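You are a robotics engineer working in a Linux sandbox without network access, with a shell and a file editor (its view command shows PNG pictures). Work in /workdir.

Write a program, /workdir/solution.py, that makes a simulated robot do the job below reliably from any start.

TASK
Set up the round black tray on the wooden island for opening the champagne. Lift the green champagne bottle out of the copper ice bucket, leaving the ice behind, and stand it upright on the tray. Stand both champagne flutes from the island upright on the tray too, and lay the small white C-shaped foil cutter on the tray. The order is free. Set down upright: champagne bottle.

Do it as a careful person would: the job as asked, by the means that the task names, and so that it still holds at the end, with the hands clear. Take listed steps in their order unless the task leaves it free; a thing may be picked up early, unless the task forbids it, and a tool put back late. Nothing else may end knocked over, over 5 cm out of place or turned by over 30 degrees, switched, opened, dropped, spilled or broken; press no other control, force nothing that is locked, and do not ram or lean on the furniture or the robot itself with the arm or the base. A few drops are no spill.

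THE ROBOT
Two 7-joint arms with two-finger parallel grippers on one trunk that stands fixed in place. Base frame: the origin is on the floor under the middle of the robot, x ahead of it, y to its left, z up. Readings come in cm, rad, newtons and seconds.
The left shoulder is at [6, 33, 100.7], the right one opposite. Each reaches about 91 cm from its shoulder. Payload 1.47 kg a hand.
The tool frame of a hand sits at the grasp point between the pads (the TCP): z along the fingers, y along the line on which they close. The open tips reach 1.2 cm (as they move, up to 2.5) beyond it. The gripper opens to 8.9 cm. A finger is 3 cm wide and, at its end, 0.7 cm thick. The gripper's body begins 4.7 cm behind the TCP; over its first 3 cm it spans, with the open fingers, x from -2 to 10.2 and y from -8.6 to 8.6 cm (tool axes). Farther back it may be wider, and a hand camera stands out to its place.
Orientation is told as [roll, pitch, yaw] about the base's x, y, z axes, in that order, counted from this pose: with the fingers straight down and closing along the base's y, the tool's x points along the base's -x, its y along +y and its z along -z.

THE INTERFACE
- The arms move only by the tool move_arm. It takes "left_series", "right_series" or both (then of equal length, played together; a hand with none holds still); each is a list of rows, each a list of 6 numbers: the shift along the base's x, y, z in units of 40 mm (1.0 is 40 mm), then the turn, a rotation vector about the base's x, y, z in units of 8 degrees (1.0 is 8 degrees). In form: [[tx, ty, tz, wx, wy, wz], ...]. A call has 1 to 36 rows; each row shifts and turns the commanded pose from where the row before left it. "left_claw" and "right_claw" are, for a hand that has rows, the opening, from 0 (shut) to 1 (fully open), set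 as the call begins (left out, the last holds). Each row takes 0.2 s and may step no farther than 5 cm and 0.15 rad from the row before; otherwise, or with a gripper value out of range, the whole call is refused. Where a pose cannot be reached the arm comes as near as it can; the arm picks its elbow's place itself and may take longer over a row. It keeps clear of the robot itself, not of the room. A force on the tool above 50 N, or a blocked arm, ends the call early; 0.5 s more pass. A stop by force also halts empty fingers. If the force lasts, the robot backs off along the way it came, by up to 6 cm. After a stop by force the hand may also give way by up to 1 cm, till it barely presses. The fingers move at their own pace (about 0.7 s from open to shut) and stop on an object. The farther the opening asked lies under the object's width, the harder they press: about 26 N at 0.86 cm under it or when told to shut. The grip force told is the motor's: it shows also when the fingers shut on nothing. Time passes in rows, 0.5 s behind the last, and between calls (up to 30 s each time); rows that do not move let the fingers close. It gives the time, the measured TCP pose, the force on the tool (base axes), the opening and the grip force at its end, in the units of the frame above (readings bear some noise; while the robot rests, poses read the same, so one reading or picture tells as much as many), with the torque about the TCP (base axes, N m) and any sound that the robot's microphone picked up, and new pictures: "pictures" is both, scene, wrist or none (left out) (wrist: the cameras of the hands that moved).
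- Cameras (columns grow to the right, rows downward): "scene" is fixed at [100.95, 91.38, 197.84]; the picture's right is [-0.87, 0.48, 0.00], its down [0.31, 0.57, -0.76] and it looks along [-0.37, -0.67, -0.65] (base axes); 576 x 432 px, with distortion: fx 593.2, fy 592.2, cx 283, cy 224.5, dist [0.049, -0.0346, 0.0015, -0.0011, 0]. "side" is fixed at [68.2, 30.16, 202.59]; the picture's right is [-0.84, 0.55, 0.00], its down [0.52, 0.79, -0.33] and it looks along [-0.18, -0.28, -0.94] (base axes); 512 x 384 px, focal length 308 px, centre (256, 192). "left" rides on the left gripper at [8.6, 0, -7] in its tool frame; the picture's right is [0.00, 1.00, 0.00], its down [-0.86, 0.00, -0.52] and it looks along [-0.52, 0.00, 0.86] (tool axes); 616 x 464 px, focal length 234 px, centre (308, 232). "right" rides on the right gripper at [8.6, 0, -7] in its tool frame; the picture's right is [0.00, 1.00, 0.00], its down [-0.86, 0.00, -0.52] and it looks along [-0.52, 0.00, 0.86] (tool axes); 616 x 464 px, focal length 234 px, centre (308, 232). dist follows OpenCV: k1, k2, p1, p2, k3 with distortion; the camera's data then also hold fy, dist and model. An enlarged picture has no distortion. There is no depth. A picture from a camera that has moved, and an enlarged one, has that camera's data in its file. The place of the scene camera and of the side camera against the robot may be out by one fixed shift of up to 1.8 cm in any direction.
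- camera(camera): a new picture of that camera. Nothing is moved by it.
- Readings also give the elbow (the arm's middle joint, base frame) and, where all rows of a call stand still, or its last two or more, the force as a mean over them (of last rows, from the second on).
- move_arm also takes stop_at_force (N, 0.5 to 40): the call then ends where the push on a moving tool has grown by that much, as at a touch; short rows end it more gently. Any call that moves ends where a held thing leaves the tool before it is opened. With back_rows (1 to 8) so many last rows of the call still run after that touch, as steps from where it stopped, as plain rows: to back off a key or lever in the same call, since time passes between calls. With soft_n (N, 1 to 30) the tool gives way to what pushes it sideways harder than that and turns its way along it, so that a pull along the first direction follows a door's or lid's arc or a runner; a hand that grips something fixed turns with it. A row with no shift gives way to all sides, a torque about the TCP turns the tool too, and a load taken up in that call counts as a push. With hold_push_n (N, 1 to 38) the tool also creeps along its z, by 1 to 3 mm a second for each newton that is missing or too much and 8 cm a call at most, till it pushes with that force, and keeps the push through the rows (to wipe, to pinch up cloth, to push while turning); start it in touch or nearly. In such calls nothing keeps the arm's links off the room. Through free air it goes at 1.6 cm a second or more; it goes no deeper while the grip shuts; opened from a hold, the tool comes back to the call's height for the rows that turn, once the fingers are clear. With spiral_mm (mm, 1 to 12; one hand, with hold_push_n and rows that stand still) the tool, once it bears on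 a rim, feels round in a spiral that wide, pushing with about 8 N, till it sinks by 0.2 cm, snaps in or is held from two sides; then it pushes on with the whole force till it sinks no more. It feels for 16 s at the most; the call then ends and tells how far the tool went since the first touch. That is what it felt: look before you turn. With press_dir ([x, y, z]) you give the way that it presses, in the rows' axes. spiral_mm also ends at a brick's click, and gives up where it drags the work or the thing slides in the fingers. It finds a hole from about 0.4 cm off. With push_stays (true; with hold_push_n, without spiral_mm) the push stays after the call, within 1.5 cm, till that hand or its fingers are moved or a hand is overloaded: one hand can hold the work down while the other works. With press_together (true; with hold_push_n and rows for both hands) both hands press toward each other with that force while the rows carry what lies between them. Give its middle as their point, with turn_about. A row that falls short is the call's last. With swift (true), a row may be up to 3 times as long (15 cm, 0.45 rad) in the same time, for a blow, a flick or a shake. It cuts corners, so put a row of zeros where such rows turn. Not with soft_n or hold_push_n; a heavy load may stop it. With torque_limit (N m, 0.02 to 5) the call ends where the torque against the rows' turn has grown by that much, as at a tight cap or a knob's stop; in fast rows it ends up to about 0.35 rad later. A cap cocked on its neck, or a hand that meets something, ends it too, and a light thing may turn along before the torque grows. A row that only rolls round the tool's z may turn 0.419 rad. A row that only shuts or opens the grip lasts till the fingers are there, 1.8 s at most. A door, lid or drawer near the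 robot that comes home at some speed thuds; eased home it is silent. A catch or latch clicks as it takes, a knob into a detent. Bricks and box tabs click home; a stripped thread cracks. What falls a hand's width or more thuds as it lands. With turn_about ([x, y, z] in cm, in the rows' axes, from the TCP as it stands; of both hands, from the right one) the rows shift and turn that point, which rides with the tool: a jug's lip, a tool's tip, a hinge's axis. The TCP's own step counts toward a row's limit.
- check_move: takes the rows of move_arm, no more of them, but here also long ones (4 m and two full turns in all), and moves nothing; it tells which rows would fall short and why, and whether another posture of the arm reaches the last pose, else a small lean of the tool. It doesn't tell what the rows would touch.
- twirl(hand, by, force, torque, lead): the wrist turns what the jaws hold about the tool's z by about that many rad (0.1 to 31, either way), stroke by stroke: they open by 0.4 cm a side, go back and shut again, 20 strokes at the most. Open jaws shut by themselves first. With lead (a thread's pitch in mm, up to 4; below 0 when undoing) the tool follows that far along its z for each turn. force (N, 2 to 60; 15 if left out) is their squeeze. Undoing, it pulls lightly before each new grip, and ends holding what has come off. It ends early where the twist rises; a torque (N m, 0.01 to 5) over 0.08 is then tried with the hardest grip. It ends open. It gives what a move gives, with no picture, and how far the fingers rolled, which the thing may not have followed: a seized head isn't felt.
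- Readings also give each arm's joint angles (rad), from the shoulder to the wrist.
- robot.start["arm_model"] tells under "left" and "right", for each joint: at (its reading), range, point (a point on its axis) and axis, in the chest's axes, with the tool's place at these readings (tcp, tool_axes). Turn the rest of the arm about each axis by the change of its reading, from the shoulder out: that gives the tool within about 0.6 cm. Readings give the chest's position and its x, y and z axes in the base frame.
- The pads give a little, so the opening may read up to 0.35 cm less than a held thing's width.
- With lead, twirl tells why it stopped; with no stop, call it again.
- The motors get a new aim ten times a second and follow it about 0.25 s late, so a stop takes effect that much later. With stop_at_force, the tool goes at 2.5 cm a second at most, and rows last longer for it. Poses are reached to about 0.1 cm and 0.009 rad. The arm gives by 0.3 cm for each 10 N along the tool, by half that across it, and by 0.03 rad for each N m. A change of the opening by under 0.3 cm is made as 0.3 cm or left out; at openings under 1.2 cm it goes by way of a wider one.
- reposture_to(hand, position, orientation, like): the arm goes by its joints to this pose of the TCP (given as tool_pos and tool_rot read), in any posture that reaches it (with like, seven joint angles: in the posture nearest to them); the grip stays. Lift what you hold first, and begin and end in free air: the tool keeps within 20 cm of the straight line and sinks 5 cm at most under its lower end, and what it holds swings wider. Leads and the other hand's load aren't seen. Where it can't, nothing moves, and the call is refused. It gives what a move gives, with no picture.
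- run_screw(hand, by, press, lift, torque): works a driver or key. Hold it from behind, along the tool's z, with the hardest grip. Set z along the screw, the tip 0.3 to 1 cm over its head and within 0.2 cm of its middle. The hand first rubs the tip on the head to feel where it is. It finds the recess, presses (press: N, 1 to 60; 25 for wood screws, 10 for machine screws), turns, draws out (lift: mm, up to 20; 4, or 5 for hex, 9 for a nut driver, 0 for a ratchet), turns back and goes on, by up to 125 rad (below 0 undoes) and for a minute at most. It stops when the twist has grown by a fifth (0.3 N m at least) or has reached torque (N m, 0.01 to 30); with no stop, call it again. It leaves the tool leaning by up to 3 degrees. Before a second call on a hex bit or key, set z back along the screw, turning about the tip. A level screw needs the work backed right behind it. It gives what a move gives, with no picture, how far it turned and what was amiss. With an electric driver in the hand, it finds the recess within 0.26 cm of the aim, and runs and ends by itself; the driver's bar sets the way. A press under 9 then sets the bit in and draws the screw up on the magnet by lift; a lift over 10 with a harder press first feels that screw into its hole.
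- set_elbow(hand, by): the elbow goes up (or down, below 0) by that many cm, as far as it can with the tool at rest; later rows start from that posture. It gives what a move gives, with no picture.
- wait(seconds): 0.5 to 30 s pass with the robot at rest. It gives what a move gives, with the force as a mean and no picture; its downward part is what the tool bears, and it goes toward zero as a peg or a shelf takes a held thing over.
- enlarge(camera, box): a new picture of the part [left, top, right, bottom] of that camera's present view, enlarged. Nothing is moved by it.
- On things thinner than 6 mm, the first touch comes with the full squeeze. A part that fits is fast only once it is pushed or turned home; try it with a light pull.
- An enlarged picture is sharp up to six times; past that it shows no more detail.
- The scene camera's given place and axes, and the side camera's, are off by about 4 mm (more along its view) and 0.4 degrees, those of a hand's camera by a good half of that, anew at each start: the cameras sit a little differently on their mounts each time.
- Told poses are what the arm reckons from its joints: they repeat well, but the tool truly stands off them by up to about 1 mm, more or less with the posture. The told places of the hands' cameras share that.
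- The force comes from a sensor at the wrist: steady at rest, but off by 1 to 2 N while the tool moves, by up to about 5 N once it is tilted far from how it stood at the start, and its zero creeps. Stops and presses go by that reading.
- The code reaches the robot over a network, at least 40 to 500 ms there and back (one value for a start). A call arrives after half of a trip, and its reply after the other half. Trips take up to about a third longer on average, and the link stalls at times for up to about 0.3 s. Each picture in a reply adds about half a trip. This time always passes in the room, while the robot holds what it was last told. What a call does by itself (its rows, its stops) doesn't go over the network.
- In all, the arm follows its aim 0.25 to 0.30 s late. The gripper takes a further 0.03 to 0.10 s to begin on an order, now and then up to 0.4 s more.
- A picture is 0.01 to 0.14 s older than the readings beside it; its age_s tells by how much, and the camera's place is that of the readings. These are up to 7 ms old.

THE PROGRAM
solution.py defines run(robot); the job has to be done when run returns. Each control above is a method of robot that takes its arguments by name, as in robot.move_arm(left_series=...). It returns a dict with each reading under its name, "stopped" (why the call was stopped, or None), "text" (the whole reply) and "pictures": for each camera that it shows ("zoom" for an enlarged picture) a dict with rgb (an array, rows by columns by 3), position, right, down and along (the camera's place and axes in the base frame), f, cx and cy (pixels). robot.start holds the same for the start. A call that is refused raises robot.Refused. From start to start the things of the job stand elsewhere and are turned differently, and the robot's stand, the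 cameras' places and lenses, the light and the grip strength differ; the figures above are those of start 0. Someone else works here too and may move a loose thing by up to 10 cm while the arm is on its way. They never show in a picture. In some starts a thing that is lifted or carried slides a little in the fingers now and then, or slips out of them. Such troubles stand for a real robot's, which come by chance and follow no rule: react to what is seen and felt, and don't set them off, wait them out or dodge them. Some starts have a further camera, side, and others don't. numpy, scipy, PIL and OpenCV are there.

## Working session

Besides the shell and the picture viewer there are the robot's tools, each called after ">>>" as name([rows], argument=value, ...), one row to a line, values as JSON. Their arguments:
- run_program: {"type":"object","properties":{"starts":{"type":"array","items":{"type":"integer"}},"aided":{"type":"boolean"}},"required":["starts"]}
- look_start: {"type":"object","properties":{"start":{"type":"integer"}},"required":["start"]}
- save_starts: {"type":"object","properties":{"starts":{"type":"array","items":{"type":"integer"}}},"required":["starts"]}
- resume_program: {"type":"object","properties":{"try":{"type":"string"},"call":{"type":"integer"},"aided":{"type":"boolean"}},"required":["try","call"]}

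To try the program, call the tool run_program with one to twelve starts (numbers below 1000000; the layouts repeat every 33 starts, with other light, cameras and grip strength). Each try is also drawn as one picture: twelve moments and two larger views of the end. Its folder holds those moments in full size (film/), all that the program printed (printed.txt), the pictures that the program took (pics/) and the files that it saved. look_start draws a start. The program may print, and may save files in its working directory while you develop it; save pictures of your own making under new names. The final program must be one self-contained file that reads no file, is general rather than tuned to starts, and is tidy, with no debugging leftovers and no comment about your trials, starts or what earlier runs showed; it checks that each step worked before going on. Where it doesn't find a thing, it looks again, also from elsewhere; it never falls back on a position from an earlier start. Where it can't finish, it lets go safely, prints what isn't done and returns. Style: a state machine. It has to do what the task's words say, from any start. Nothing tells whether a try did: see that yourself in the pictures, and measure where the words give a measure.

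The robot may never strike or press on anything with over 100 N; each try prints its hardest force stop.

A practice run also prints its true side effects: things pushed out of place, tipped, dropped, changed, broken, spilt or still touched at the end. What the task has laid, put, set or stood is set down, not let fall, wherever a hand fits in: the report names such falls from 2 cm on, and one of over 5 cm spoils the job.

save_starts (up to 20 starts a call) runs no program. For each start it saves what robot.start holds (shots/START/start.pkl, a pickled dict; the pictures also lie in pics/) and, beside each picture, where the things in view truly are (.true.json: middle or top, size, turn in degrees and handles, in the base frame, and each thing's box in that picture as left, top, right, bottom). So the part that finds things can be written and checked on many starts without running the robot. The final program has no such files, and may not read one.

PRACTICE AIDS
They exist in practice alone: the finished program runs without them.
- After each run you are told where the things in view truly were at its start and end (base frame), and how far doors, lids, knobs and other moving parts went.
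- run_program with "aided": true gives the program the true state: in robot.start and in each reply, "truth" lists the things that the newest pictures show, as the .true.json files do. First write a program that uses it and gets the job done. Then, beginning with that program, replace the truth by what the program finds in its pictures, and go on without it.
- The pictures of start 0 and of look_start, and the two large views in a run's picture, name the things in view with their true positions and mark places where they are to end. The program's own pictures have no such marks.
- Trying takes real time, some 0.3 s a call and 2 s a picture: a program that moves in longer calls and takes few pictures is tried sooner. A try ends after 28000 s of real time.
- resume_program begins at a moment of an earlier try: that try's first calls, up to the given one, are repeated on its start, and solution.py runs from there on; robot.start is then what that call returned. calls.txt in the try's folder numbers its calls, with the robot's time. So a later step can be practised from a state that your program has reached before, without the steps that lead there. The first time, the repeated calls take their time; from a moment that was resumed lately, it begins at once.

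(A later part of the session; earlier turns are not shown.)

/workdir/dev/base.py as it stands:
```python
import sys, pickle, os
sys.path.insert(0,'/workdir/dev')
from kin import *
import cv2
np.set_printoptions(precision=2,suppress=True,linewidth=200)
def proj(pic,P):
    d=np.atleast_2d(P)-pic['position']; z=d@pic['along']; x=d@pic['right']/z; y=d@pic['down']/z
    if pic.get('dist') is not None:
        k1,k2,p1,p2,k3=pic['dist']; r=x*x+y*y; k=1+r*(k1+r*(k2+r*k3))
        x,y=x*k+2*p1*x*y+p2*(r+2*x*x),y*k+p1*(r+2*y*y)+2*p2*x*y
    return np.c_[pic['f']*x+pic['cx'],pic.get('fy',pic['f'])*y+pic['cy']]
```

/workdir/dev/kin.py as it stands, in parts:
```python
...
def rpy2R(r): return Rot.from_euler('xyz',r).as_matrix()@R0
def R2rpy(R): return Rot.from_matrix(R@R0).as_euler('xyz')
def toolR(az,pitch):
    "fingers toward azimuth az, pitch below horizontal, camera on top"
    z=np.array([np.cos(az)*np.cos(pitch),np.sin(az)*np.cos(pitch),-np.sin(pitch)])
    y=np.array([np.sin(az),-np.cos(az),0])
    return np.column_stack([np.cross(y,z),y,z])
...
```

>>> run_program(starts=[0], aided=true)

```text
start 0: the program ran to its end; ended at 14 s after 11 calls; force stops 0; side effects: none; picture: runs/004_start0/film.png
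truly, at the start (base frame, cm): champagne bottle middle [62.1, -34.0, 112.0], turned 90.0 degrees; round tray middle [74.0, 5.0, 89.2], turned 90.0 degrees; foil cutter middle [54.8, 19.3, 88.6], turned 90.0 degrees; champagne flute middle [56.0, 39.0, 102.3], turned -168.0 degrees; champagne flute middle [75.4, 37.4, 102.3], turned -120.0 degrees; foil hood middle [62.6, -33.9, 127.3], turned 90.0 degrees; right bucket ring handle middle [63.0, -22.2, 103.3], turned to 0.1 degrees (shut 0.0, open 150.0); ice cube middle [56.0, -34.1, 93.6], turned 99.0 degrees; foil cutter jaw middle [57.8, 18.9, 88.6], turned to -0.0 degrees (shut 0.0, open 22.0); copper ice bucket middle [62.2, -34.3, 99.3], turned 86.0 degrees; ice cube middle [57.1, -37.7, 94.8], turned -170.0 degrees
truly, at the end (base frame, cm): champagne bottle middle [62.1, -34.0, 112.0], turned 90.0 degrees; round tray middle [74.0, 5.0, 89.2], turned 90.0 degrees; foil cutter middle [54.8, 19.3, 88.6], turned 90.0 degrees; champagne flute middle [56.0, 39.0, 102.3], turned -168.0 degrees; champagne flute middle [75.4, 37.4, 102.3], turned -120.0 degrees; foil hood middle [62.6, -33.9, 127.3], turned 90.0 degrees; right bucket ring handle middle [63.0, -22.2, 103.3], turned to 0.1 degrees (shut 0.0, open 150.0); copper ice bucket middle [62.2, -34.3, 99.3], turned 86.0 degrees; ice cube middle [57.9, -30.1, 94.8], turned -169.0 degrees; ice cube middle [61.0, -27.8, 94.8], turned -169.0 degrees; ice cube middle [60.1, -33.3, 94.8], turned -170.0 degrees; foil cutter jaw middle [57.8, 18.9, 88.6], turned to -0.0 degrees (shut 0.0, open 22.0); ice cube middle [56.0, -34.1, 93.6], turned 99.0 degrees; ice cube middle [57.1, -37.7, 94.8], turned -170.0 degrees; ice cube middle [60.5, -36.8, 94.8], turned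 -170.0 degrees; ice cube middle [65.4, -28.7, 94.4], turned 155.0 degrees
truly, parts that move: right bucket ring handle turns from 0 (shut) to 150 (open) degrees: 0.1 at the start, 0.1 to 0.1 on the way, 0.1 at the end; foil cutter jaw turns from 0 (shut) to 22 (open) degrees: -0 at the start, -0 to -0 on the way, -0 at the end; left bucket ring handle turns from 0 (shut) to 150 (open) degrees: -0.1 at the start, -0.1 to -0.1 on the way, -0.1 at the end
ft_gripper_force: 0.1
left_joint angles: [0.129, -0.806, 0.337, 2.457, -1.018, 0.845, 1.442]
left_elbow: [-11.82, 33.6, 124.59]
right_tool_pos: [37.45, -11.54, 122.93]
right_tool_rot: [0.0, 0.0, 0.0]
right_ft_force: [0.2, 0.2, -0.2]
right_wrist_torque: [-0.02, 0.03, 0.0]
right_finger_gap: 8.88
right_gripper_force: 0.0
right_joint angles: [0.782, -0.187, -0.15, 1.468, -0.028, 1.857, -2.513]
right_elbow: [6.31, -33.79, 130.5]
chest position: [-0.0, -0.01, 100.68]
chest axes: [[1.0, 0.0, 0.0], [0.0, 1.0, 0.0], [0.0, 0.0, 1.0]]
clock: 11.7
left_tool_pos: [44.98, 25.03, 121.99]
left_tool_rot: [-0.003, 1.269, -2.644]
left_ft_force: [-0.4, 0.4, -0.4]
left_wrist_torque: [0.03, -0.12, -0.11]
left_finger_gap: 8.88
left_gripper_force: 0.0
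left_joint angles: [0.129, -0.806, 0.337, 2.457, -1.018, 0.845, 1.44]
left_elbow: [-11.82, 33.6, 124.59]
right_tool_pos: [48.03, -24.94, 127.99]
right_tool_rot: [0.007, 1.372, 2.747]
right_ft_force: [0.1, 0.1, -0.1]
right_wrist_torque: [0.06, 0.01, 0.06]
right_finger_gap: 8.88
right_gripper_force: 0.0
right_joint angles: [-0.024, -0.775, 0.326, 2.36, -1.054, 0.62, 1.354]
right_elbow: [-10.89, -30.9, 125.09]
chest position: [-0.0, -0.01, 100.68]
chest axes: [[1.0, 0.0, 0.0], [0.0, 1.0, 0.0], [0.0, 0.0, 1.0]]
left 261.73837962132353 255.17337657407614 {'position': array([ 41.32,  23.14, 132.37]), 'right': array([ 0.48, -0.88, -0.  ]), 'down': array([-0.66, -0.36, -0.66]), 'along': array([ 0.58,  0.32, -0.75]), 'f': 415.7, 'cx': 390.5, 'cy': 191.2, 'age_s': 0.034, 'rgb': (464, 616, 3)} ['stopped', 'text', '1.77 times; it has an f, cx and cy of its own', 'truth', 'pictures']
1.77 times; it has an f, cx and cy of its own
left 327.5082234584692 186.98495245004483 {'position': array([ 41.32,  23.14, 132.37]), 'right': array([ 0.48, -0.88, -0.  ]), 'down': array([-0.66, -0.36, -0.66]), 'along': array([ 0.58,  0.32, -0.75]), 'f': 542.3, 'cx': 264.0, 'cy': 338.5, 'age_s': 0.051, 'rgb': (464, 616, 3)} ['stopped', 'text', '2.32 times; it has an f, cx and cy of its own', 'truth', 'pictures']
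2.32 times; it has an f, cx and cy of its own
right 330.7458983851527 210.8028523240634 {'position': array([ 43.27, -22.94, 137.73]), 'right': array([-0.39, -0.92,  0.  ]), 'down': array([-0.62,  0.26, -0.74]), 'along': array([ 0.68, -0.29, -0.68]), 'f': 540.3, 'cx': 256.1, 'cy': 282.8, 'age_s': 0.032, 'rgb': (464, 616, 3)} ['stopped', 'text', '2.31 times; it has an f, cx and cy of its own', 'truth', 'pictures']
2.31 times; it has an f, cx and cy of its own
```

```bash
cd /workdir; ls runs/004_start0 runs/004_start0/pics; cat runs/004_start0/calls.txt | cut -c1-200; cat > /tmp/tile.py <<'E'
import sys, cv2, numpy as np
out=sys.argv[1]; cols=int(sys.argv[2]); W=int(sys.argv[3]); H=W*3//4
ims=[]
for f in sys.argv[4:]:
    im=cv2.imread(f); s=min(W/im.shape[1],H/im.shape[0]); im=cv2.resize(im,None,fx=s,fy=s,interpolation=cv2.INTER_AREA if s<1 else cv2.INTER_CUBIC)[:H,:W]
    c=np.zeros((H,W,3),np.uint8); c[:im.shape[0],:im.shape[1]]=im
    cv2.putText(c,'/'.join(f.replace('/pics','').split('/')[-2:])[:-4],(4,14),0,0.45,(255,0,255),1); ims.append(c)
while len(ims)%cols: ims.append(ims[0]*0)
cv2.imwrite(out,np.vstack([np.hstack(ims[i:i+cols]) for i in range(0,len(ims),cols)]))
E
python3 /tmp/tile.py /tmp/v/a.png 3 616 $(ls runs/004_start0/pics/*.png | grep -v 000_)
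```

```text
runs/004_start0:
calls.txt
film
film.png
log.pkl
pics
printed.txt
solution.py

runs/004_start0/pics:
000_left.json
000_left.png
000_right.json
000_right.png
000_scene.json
000_scene.png
000_side.json
000_side.png
001_zoom.json
001_zoom.png
002_zoom.json
002_zoom.png
003_zoom.json
003_zoom.png
008_left.json
008_left.png
009_zoom.json
009_zoom.png
010_zoom.json
010_zoom.png
011_right.json
011_right.png
012_zoom.json
012_zoom.png
013_scene.json
013_scene.png
1 0.1 s enlarge
2 0.5 s enlarge
3 0.9 s enlarge
4 6.4 s reposture_to
5 11.7 s reposture_to
6 12.0 s camera
7 12.3 s enlarge
8 12.7 s enlarge
9 13.1 s camera
10 13.4 s enlarge
11 13.8 s camera
```

View /tmp/v/a.png

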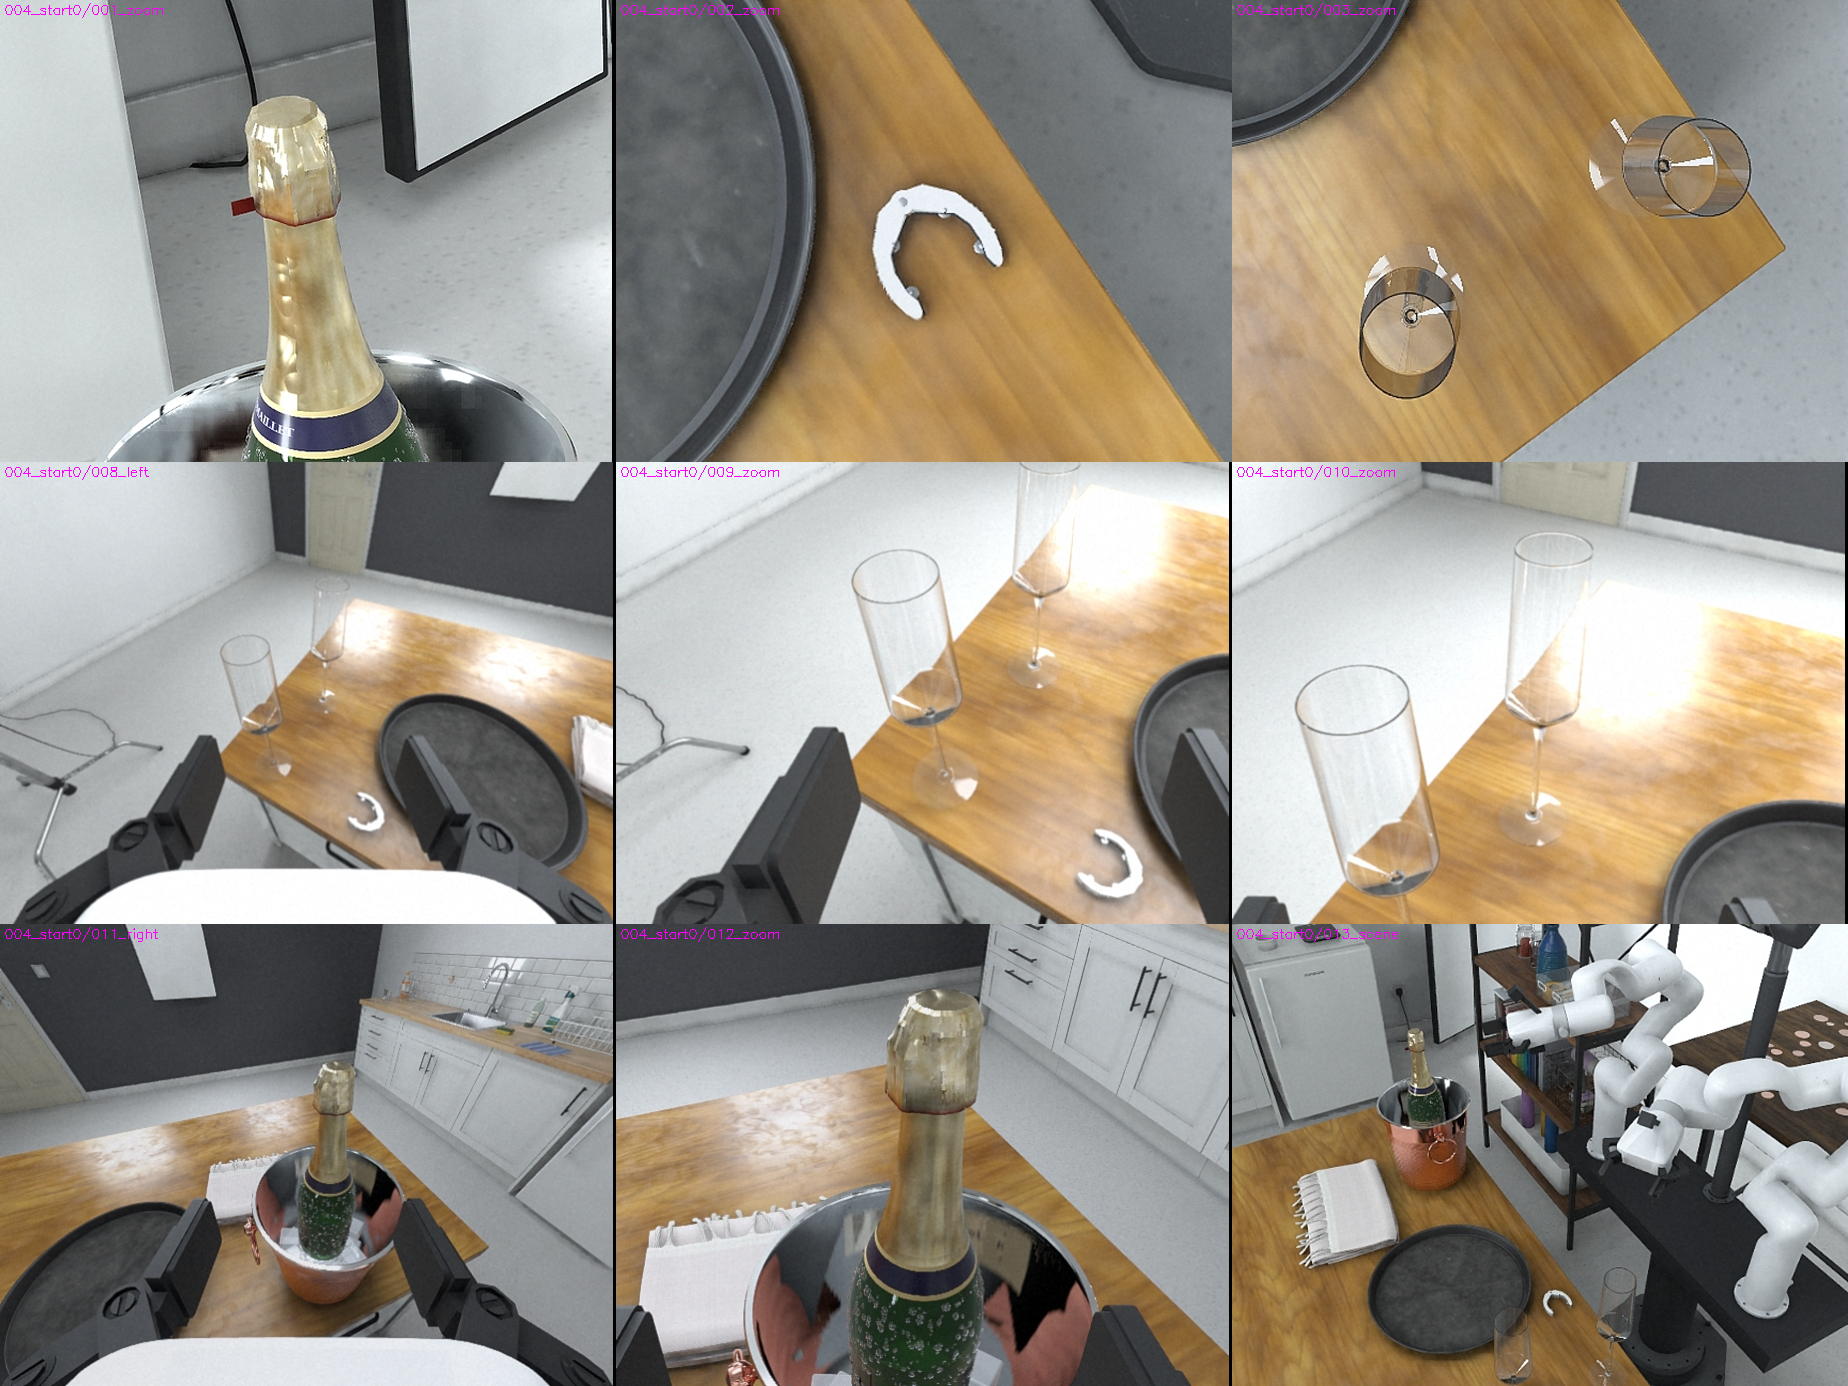

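```bash
cd /workdir; cat > /tmp/prof.py <<'E'
import sys; sys.path.insert(0,'/workdir/dev')
from base import *
log=pickle.load(open('runs/004_start0/log.pkl','rb'))
def rect(pic,c,z0,z1,S=30,W=6):
    d=np.array(c)-pic['position'][:2]; d/=np.linalg.norm(d); n=np.array([d[1],-d[0]])
    s,z=np.meshgrid(np.arange(-W,W,1/S),np.arange(z1,z0,-1/S))
    P=np.c_[c[0]+s.ravel()*n[0],c[1]+s.ravel()*n[1],z.ravel()]
    uv=proj(pic,P).astype(np.float32)-0.5
    im=cv2.remap(pic['rgb'][:,:,::-1].copy(),uv[:,0].reshape(s.shape),uv[:,1].reshape(s.shape),cv2.INTER_CUBIC)
    for zz in range(int(z0)+1,int(z1)+1):
        y=int((z1-zz)*S); cv2.line(im,(0,y),(15,y),(255,0,255)); cv2.putText(im,str(zz),(16,y+4),0,0.35,(255,0,255))
        for x in range(-W,W+1): cv2.circle(im,(int((x+W)*S),y),1,(255,0,0),-1)
    return im
a=[rect(log[4],(56,39),85,120),rect(log[5],(75.4,37.4),85,120),rect(log[0],(62.1,-34),97,132),rect(log[7],(62.1,-34),97,132)]
cv2.imwrite('/tmp/v/a.png',np.hstack(a))
E
python3 /tmp/prof.py
```

```text
(no output)
```

View /tmp/v/a.png

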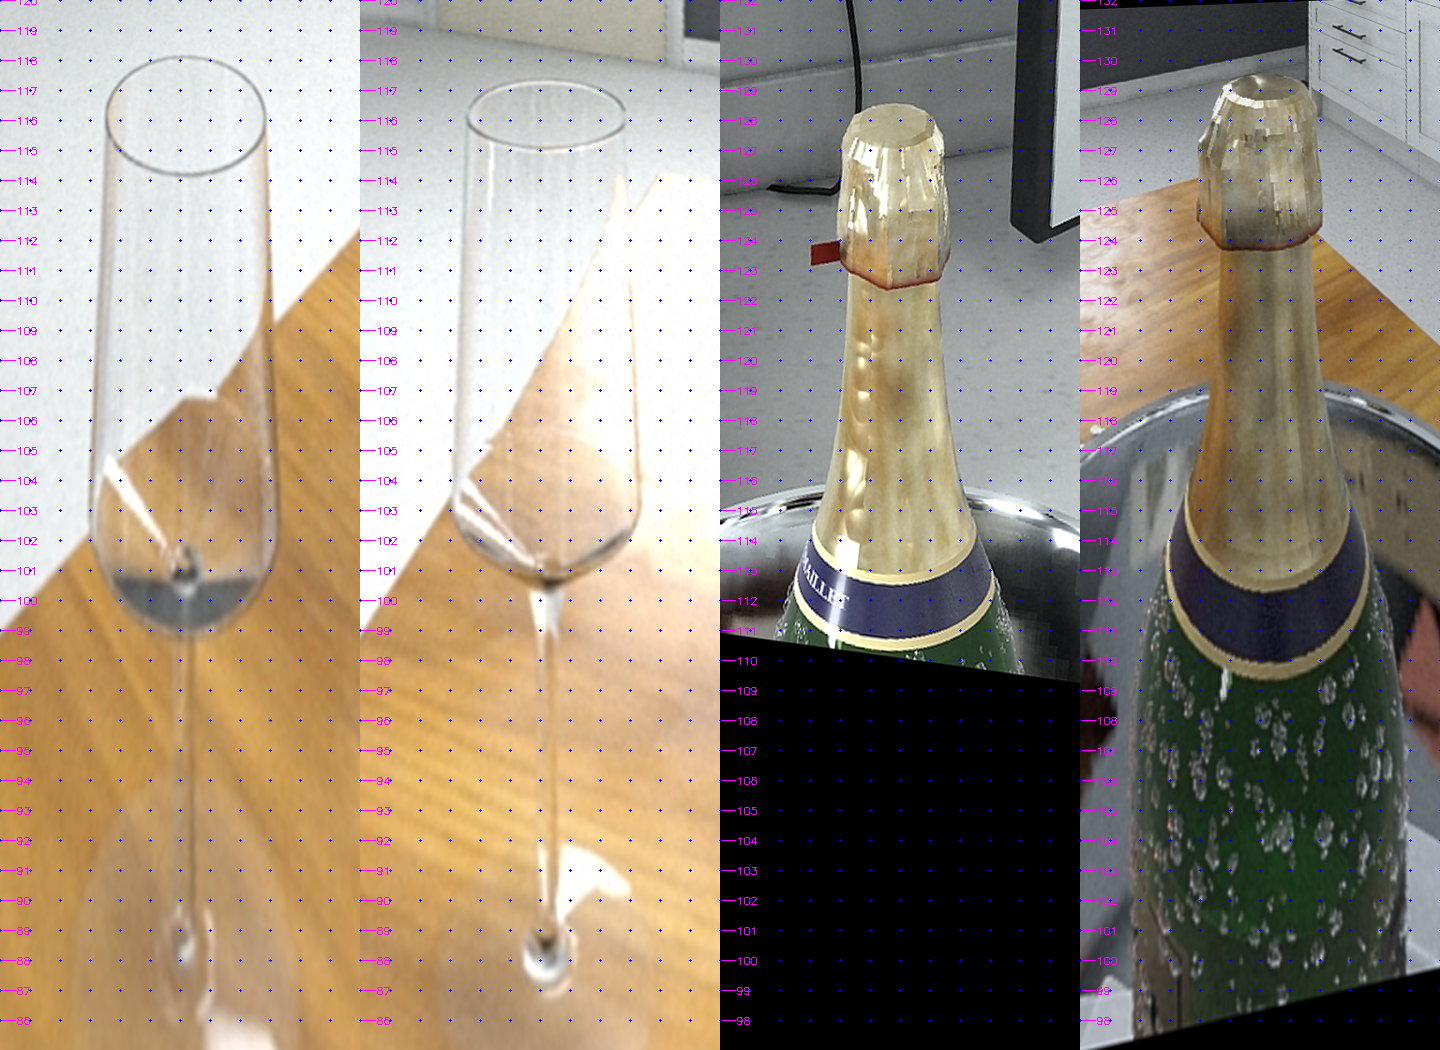

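```bash
cd /workdir; cat >> dev/base.py <<'E'
class H:
    def __init__(s,robot): s.robot=robot; s.r=robot.start; s.log=[]; s.truth=s.r.get('truth'); s.tag=''
    def keep(s,r):
        if 'clock' in r: s.r=r
        if r.get('truth'): s.truth=r['truth']
        for c,p in (r.get('pictures') or {}).items(): s.log.append(dict(p,cam=c,tag=s.tag,truth=r.get('truth')))
        return r
    def pose(s,h): return np.array(s.r[h+'_tool_pos']),rpy2R(s.r[h+'_tool_rot'])
    def show(s,h,what=''):
        r=s.r; extra=[l for l in r['text'].split('\n') if not l.startswith(('left_','right_','chest','clock'))]
        print(f"{what:10s} t={r['clock']} p={r[h+'_tool_pos']} rot={r[h+'_tool_rot']} F={r[h+'_ft_force']} T={r[h+'_wrist_torque']} gap={r[h+'_finger_gap']} g={r[h+'_gripper_force']} q={np.array(r[h+'_joint angles'])} {r['stopped'] or ''} {extra or ''}")
    def rows(s,h,p,R=None,step=3.0,turn=0.12):
        P,Q=s.pose(h); d=np.array(p)-P; w=np.zeros(3) if R is None else Rot.from_matrix(R@Q.T).as_rotvec()
        n=int(np.ceil(max(np.linalg.norm(d)/step,np.linalg.norm(w)/turn,0.6)*1.5))
        u=np.diff((lambda t:t*t*(3-2*t))(np.linspace(0,1,n+1)))
        return [list(np.r_[d/4,np.degrees(w)/8]*k) for k in u]
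    def go(s,h,p,R=None,what='',step=3.0,turn=0.12,**kw):
        rows=s.rows(h,p,R,step,turn)
        for i in range(0,len(rows),36):
            s.keep(s.robot.move_arm(**{h+'_series':rows[i:i+36]},**kw))
            if s.r['stopped']: break
        s.show(h,what)
    def grip(s,h,o,**kw):
        s.keep(s.robot.move_arm(**{h+'_series':[[0]*6]*2,h+'_claw':o},**kw)); s.show(h,'grip%.2f'%o)
    def rep(s,h,p,R,like):
        s.keep(s.robot.reposture_to(hand=h,position=list(map(float,p)),orientation=list(R2rpy(R)),like=list(like))); s.show(h,'rep')
    def find(s,name): return [t for t in s.truth if t['name']==name]
    def save(s): pickle.dump(s.log,open('log.pkl','wb'))
E
cat > solution.py <<'E'
import os,sys
sys.path.insert(0,'/workdir/dev')
from base import *
A=np.array
def run(robot):
    h=H(robot); s=robot.start
    B=A(h.find('champagne bottle')[0]['centre']); T=A(h.find('round tray')[0]['centre']); F=sorted([A(f['centre']) for f in h.find('champagne flute')],key=lambda f:f[0]); C=h.find('foil cutter')[0]
    R=toolR(0,0.2); G=A([B[0],B[1],122.4])
    h.go('right',h.pose('right')[0]+[0,0,14])
    h.rep('right',G+[-12,0,12],R,[0,-0.5,0,2.5,0,-0.2,0])
    h.go('right',G-R[:,2]*8,R,pictures='wrist')
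    print(robot.check_move(right_series=[[10,0,0,0,0,0],[10,0,0,0,0,0]]))
    h.go('right',G,R,step=2,pictures='wrist')
    h.grip('right',0,pictures='wrist')
    h.go('right',G+[0,0,2],R,step=1,what='lift')
    h.keep(robot.wait(seconds=0.5)); h.show('right')
    h.go('right',G+[0,0,16],R,step=2,what='lift',pictures='both')
    D=A([T[0]-2,T[1]-9,114.2]); R2=toolR(0.4,0.2)
    h.go('right',[D[0],D[1],138.4],R2,what='over',pictures='both')
    h.go('right',D+[0,0,2],R2,what='down',pictures='both')
    h.keep(robot.wait(seconds=0.5)); h.show('right')
    h.go('right',D+[0,0,-2],R2,what='touch',step=0.3,stop_at_force=8)
    h.keep(robot.wait(seconds=0.5)); h.show('right')
    h.grip('right',1,pictures='both')
    h.go('right',D-R2[:,2]*12,R2)
    h.go('right',[40,-30,135],toolR(0.4,0.5),pictures='both')
    h.go('left',h.pose('left')[0]+[0,0,12])
    for i,(f,off) in enumerate(zip(F,[(7,3),(-1,10)])):
        az=np.arctan2(f[1]-33,f[0]-6); R=toolR(az,0.55); G=A([f[0],f[1],113.6])
        if i==0: h.rep('left',G+[-8,0,14],R,[0,-0.5,0,2.5,0,0.2,0])
        else: h.go('left',G+[-8,0,14],R)
        h.go('left',G+[-4,0,7],R,pictures='wrist')
        h.go('left',G,R,step=2,pictures='wrist')
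        h.grip('left',0.5,pictures='wrist')
        h.go('left',G+[0,0,4],R,step=1,what='lift',pictures='wrist')
        h.keep(robot.wait(seconds=0.5)); h.show('left')
        D=A([T[0]+off[0],T[1]+off[1],117.6]); R2=toolR(np.arctan2(D[1]-33,D[0]-6),0.55)
        h.go('left',[D[0]-10,D[1]+6,117.6],R2,what='via')
        h.go('left',D,R2,what='over',pictures='both')
        h.go('left',D+[0,0,-5],R2,what='touch',step=0.3,stop_at_force=3)
        h.keep(robot.wait(seconds=0.5)); h.show('left')
        h.grip('left',1,pictures='both')
        h.go('left',h.pose('left')[0]+[-3,1,12],R2)
    c=A([55.8,19.6]); R=toolR(np.pi/2,np.pi/2)
    h.go('left',[c[0]-5,c[1]+5,125],toolR(0.5,1.2))
    h.go('left',[c[0],c[1],105],R,pictures='wrist')
    h.go('left',[c[0],c[1],95],R,pictures='wrist')
    h.go('left',[c[0],c[1],91],R,pictures='wrist')
    h.go('left',[c[0],c[1],88],R,what='touch',step=0.3,stop_at_force=3)
    h.go('left',h.pose('left')[0]+[0,0,1.0],R,pictures='wrist')
    h.grip('left',0.3,pictures='wrist')
    h.go('left',[c[0],c[1],95],R,pictures='both')
    D=A([T[0]-10,T[1]+2,95]); h.go('left',D,R,pictures='both')
    h.go('left',D+[0,0,-6],R,what='touch',step=0.3,stop_at_force=3)
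    h.grip('left',1,pictures='both')
    h.go('left',D+[-3,0,10],R,pictures='both')
    h.save()
E
```

```text
(no output)
```

>>> run_program(starts=[0], aided=true)

```text
start 0: the program crashed; ended at 2 s after 2 calls; force stops 0; side effects: none; picture: runs/005_start0/film.png
truly, at the start (base frame, cm): champagne bottle middle [62.1, -34.0, 112.0], turned 90.0 degrees; round tray middle [74.0, 5.0, 89.2], turned 90.0 degrees; foil cutter middle [54.8, 19.3, 88.6], turned 90.0 degrees; champagne flute middle [56.0, 39.0, 102.3], turned -168.0 degrees; champagne flute middle [75.4, 37.4, 102.3], turned -120.0 degrees; foil hood middle [62.6, -33.9, 127.3], turned 90.0 degrees; right bucket ring handle middle [63.0, -22.2, 103.3], turned to 0.1 degrees (shut 0.0, open 150.0); ice cube middle [56.0, -34.1, 93.6], turned 99.0 degrees; foil cutter jaw middle [57.8, 18.9, 88.6], turned to -0.0 degrees (shut 0.0, open 22.0); copper ice bucket middle [62.2, -34.3, 99.3], turned 86.0 degrees; ice cube middle [57.1, -37.7, 94.8], turned -170.0 degrees
truly, at the end (base frame, cm): champagne bottle middle [62.1, -34.0, 112.0], turned 90.0 degrees; round tray middle [74.0, 5.0, 89.2], turned 90.0 degrees; foil cutter middle [54.8, 19.3, 88.6], turned 90.0 degrees; champagne flute middle [56.0, 39.0, 102.3], turned -168.0 degrees; champagne flute middle [75.4, 37.4, 102.3], turned -120.0 degrees; foil hood middle [62.6, -33.9, 127.3], turned 90.0 degrees; right bucket ring handle middle [63.0, -22.2, 103.3], turned to 0.1 degrees (shut 0.0, open 150.0); foil cutter jaw middle [57.8, 18.9, 88.6], turned to -0.0 degrees (shut 0.0, open 22.0)
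truly, parts that move: right bucket ring handle turns from 0 (shut) to 150 (open) degrees: 0.1 at the start, 0.1 to 0.1 on the way, 0.1 at the end; foil cutter jaw turns from 0 (shut) to 22 (open) degrees: -0 at the start, -0 to -0 on the way, -0 at the end
           t=1.9 p=[37.42, -11.53, 133.35] rot=[0.002, -0.002, 0.0] F=[0.1, 0.2, -0.1] T=[-0.03, 0.0, 0.0] gap=8.88 g=0.1 q=[ 0.67  0.31 -0.17  0.4   0.08  2.43 -2.57]  ['right hand out of reach, approached as far as the arm can: row 5 (row 5: the arm is stretched; short by 0.8 cm and 0.0 rad)', "right joints allow a turn about the tool's z of: [5.76, -0.524]"]
Traceback (most recent call last):
  File "solution.py", line 10, in run
    h.rep('right',G+[-12,0,12],R,[0,-0.5,0,2.5,0,-0.2,0])
    ~~~~~^^^^^^^^^^^^^^^^^^^^^^^^^^^^^^^^^^^^^^^^^^^^^^^^
  File "/workdir/dev/base.py", line 37, in rep
    s.keep(s.robot.reposture_to(hand=h,position=list(map(float,p)),orientation=list(R2rpy(R)),like=list(like))); s.show(h,'rep')
           ~~~~~~~~~~~~~~~~~~~~^^^^^^^^^^^^^^^^^^^^^^^^^^^^^^^^^^^^^^^^^^^^^^^^^^^^^^^^^^^^^^^^^^^^^^^^^^^^^^^
Refused: it found no way there; nothing moved
```

```bash
cd /workdir; python3 - <<'E'
s=open('solution.py').read()
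s=s.replace("""    h.go('right',h.pose('right')[0]+[0,0,14])
    h.rep('right',G+[-12,0,12],R,[0,-0.5,0,2.5,0,-0.2,0])
""","""    h.go('right',[35,-20,127])
    h.go('left',[30,28,127])
    for hand in ('right','left'):
        print(h.r['text'])
        sg=-1 if hand=='right' else 1
        h.keep(robot.move_arm(**{hand+'_series':[[0,0,0,0,0,sg*22.5/8]]*8})); h.show(hand,'roll')
    h.go('right',[45,-30,135],toolR(0,0.7))
    h.go('left',[45,30,135],toolR(0,0.7))
""")
s=s.replace("""    h.go('left',h.pose('left')[0]+[0,0,12])
""","").replace("""        if i==0: h.rep('left',G+[-8,0,14],R,[0,-0.5,0,2.5,0,0.2,0])
        else: h.go""","        h.go")
open('solution.py','w').write(s)
E
```

```text
(no output)
```

>>> run_program(starts=[0], aided=true)

```text
start 0: the program ran to its end; ended at 141 s after 57 calls; force stops 0; side effects: none; picture: runs/006_start0/film.png
truly, at the start (base frame, cm): champagne bottle middle [62.1, -34.0, 112.0], turned 90.0 degrees; round tray middle [74.0, 5.0, 89.2], turned 90.0 degrees; foil cutter middle [54.8, 19.3, 88.6], turned 90.0 degrees; champagne flute middle [56.0, 39.0, 102.3], turned -168.0 degrees; champagne flute middle [75.4, 37.4, 102.3], turned -120.0 degrees; foil hood middle [62.6, -33.9, 127.3], turned 90.0 degrees; right bucket ring handle middle [63.0, -22.2, 103.3], turned to 0.1 degrees (shut 0.0, open 150.0); ice cube middle [56.0, -34.1, 93.6], turned 99.0 degrees; foil cutter jaw middle [57.8, 18.9, 88.6], turned to -0.0 degrees (shut 0.0, open 22.0); copper ice bucket middle [62.2, -34.3, 99.3], turned 86.0 degrees; ice cube middle [57.1, -37.7, 94.8], turned -170.0 degrees
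truly, at the end (base frame, cm): champagne bottle middle [71.9, -3.9, 103.4], turned 113.0 degrees; round tray middle [74.0, 5.0, 89.2], turned 90.0 degrees; foil cutter middle [62.9, 6.5, 89.0], turned 95.0 degrees; champagne flute middle [80.7, 8.2, 102.7], turned 171.0 degrees; champagne flute middle [73.0, 14.8, 102.7], turned -148.0 degrees; foil cutter jaw middle [65.9, 6.4, 89.0], turned to -0.0 degrees (shut 0.0, open 22.0); foil hood middle [72.3, -3.7, 118.7], turned 113.0 degrees; right bucket ring handle middle [63.0, -22.2, 103.3], turned to 0.1 degrees (shut 0.0, open 150.0); right island drawer middle [70.2, 17.5, 71.6], slid to 0.0 (shut 0.0, open 33.0); ice cube middle [61.0, -27.8, 94.8], turned -169.0 degrees; ice cube middle [65.4, -28.7, 94.4], turned 155.0 degrees; ice cube middle [62.9, -28.6, 90.5], turned 127.0 degrees; ice cube middle [57.8, -30.1, 94.8], turned -169.0 degrees; ice cube middle [66.7, -30.3, 90.5], turned 127.0 degrees; ice cube middle [60.1, -33.3, 94.8], turned -170.0 degrees; left bucket ring handle middle [61.3, -46.5, 103.3], turned to -0.1 degrees (shut 0.0, open 150.0)
truly, parts that move: right bucket ring handle turns from 0 (shut) to 150 (open) degrees: 0.1 at the start, 0.1 to 0.1 on the way, 0.1 at the end; foil cutter jaw turns from 0 (shut) to 22 (open) degrees: -0 at the start, -0 to 22 on the way, -0 at the end; left bucket ring handle turns from 0 (shut) to 150 (open) degrees: -0.1 at the start, -0.1 to -0.1 on the way, -0.1 at the end; right island drawer slides from 0 (shut) to 330 (open) mm: 0 at the start, 0 to 0 on the way, 0 at the end
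0.5, 0.3] T=[-0.08, -0.03, 0.0] gap=8.84 g=0.0 q=[ 0.3   0.23 -0.04  1.98  0.01  0.93  1.83] stopped in row 10 (left hand): the force on the tool changed by as much as was asked; the commanded pose now lies on the row's line, as far along as the tool got ["left joints allow a turn about the tool's z of: [5.061, -1.222]", "stopped in row 10 (left hand): the force on the tool changed by as much as was asked; the commanded pose now lies on the row's line, as far along as the tool got"]
           t=125.1 p=[55.73, 19.63, 90.26] rot=[0.002, 0.0, -1.573] F=[-0.5, 0.1, -0.2] T=[-0.02, -0.07, 0.0] gap=8.84 g=0.1 q=[ 0.3   0.21 -0.04  1.97  0.01  0.96  1.83]  ["left joints allow a turn about the tool's z of: [5.061, -1.222]"]
grip0.30   t=126.8 p=[55.73, 19.6, 90.31] rot=[0.0, 0.0, -1.573] F=[-0.3, -0.1, 2.2] T=[-0.05, 0.03, -0.01] gap=4.72 g=25.5 q=[ 0.3   0.21 -0.04  1.96  0.01  0.96  1.83]  ["left joints allow a turn about the tool's z of: [5.061, -1.222]", 'heard: thud']
           t=128.4 p=[55.85, 19.62, 94.98] rot=[0.002, 0.0, -1.573] F=[-0.3, 0.4, -0.5] T=[-0.07, -0.05, 0.0] gap=4.72 g=25.5 q=[ 0.3   0.17 -0.04  1.89  0.01  1.09  1.83]  ["left joints allow a turn about the tool's z of: [4.887, -1.222]"]
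           t=131.0 p=[64.01, 6.98, 94.91] rot=[0.0, 0.0, -1.564] F=[-0.3, -0.1, -0.3] T=[0.02, -0.04, 0.01] gap=4.72 g=25.7 q=[ 0.42  0.6   0.01  1.26 -0.01  1.28  2.  ]  ["left joints allow a turn about the tool's z of: [5.411, -1.222]"]
touch      t=136.1 p=[64.0, 6.98, 90.92] rot=[0.0, 0.0, -1.573] F=[-0.5, 0.5, 0.6] T=[-0.04, -0.05, -0.01] gap=4.72 g=26.6 q=[ 0.42  0.62  0.01  1.34 -0.01  1.18  1.99] stopped in row 20 (left hand): the force on the tool changed by as much as was asked; the commanded pose now lies on the row's line, as far along as the tool got ["left joints allow a turn about the tool's z of: [5.411, -1.222]", "stopped in row 20 (left hand): the force on the tool changed by as much as was asked; the commanded pose now lies on the row's line, as far along as the tool got"]
grip1.00   t=137.7 p=[64.0, 6.96, 90.91] rot=[0.0, 0.0, -1.573] F=[-0.4, 0.2, 0.3] T=[-0.03, -0.06, 0.0] gap=8.88 g=0.1 q=[ 0.42  0.62  0.01  1.34 -0.01  1.18  1.99]  ["left joints allow a turn about the tool's z of: [5.411, -1.222]"]
           t=140.3 p=[60.99, 6.98, 105.06] rot=[0.002, 0.0, -1.573] F=[-0.1, 0.0, 0.3] T=[0.0, -0.01, -0.01] gap=8.88 g=0.1 q=[ 0.44  0.5   0.01  1.13 -0.    1.51  2.01]  ["left joints allow a turn about the tool's z of: [5.411, -1.047]"]
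```

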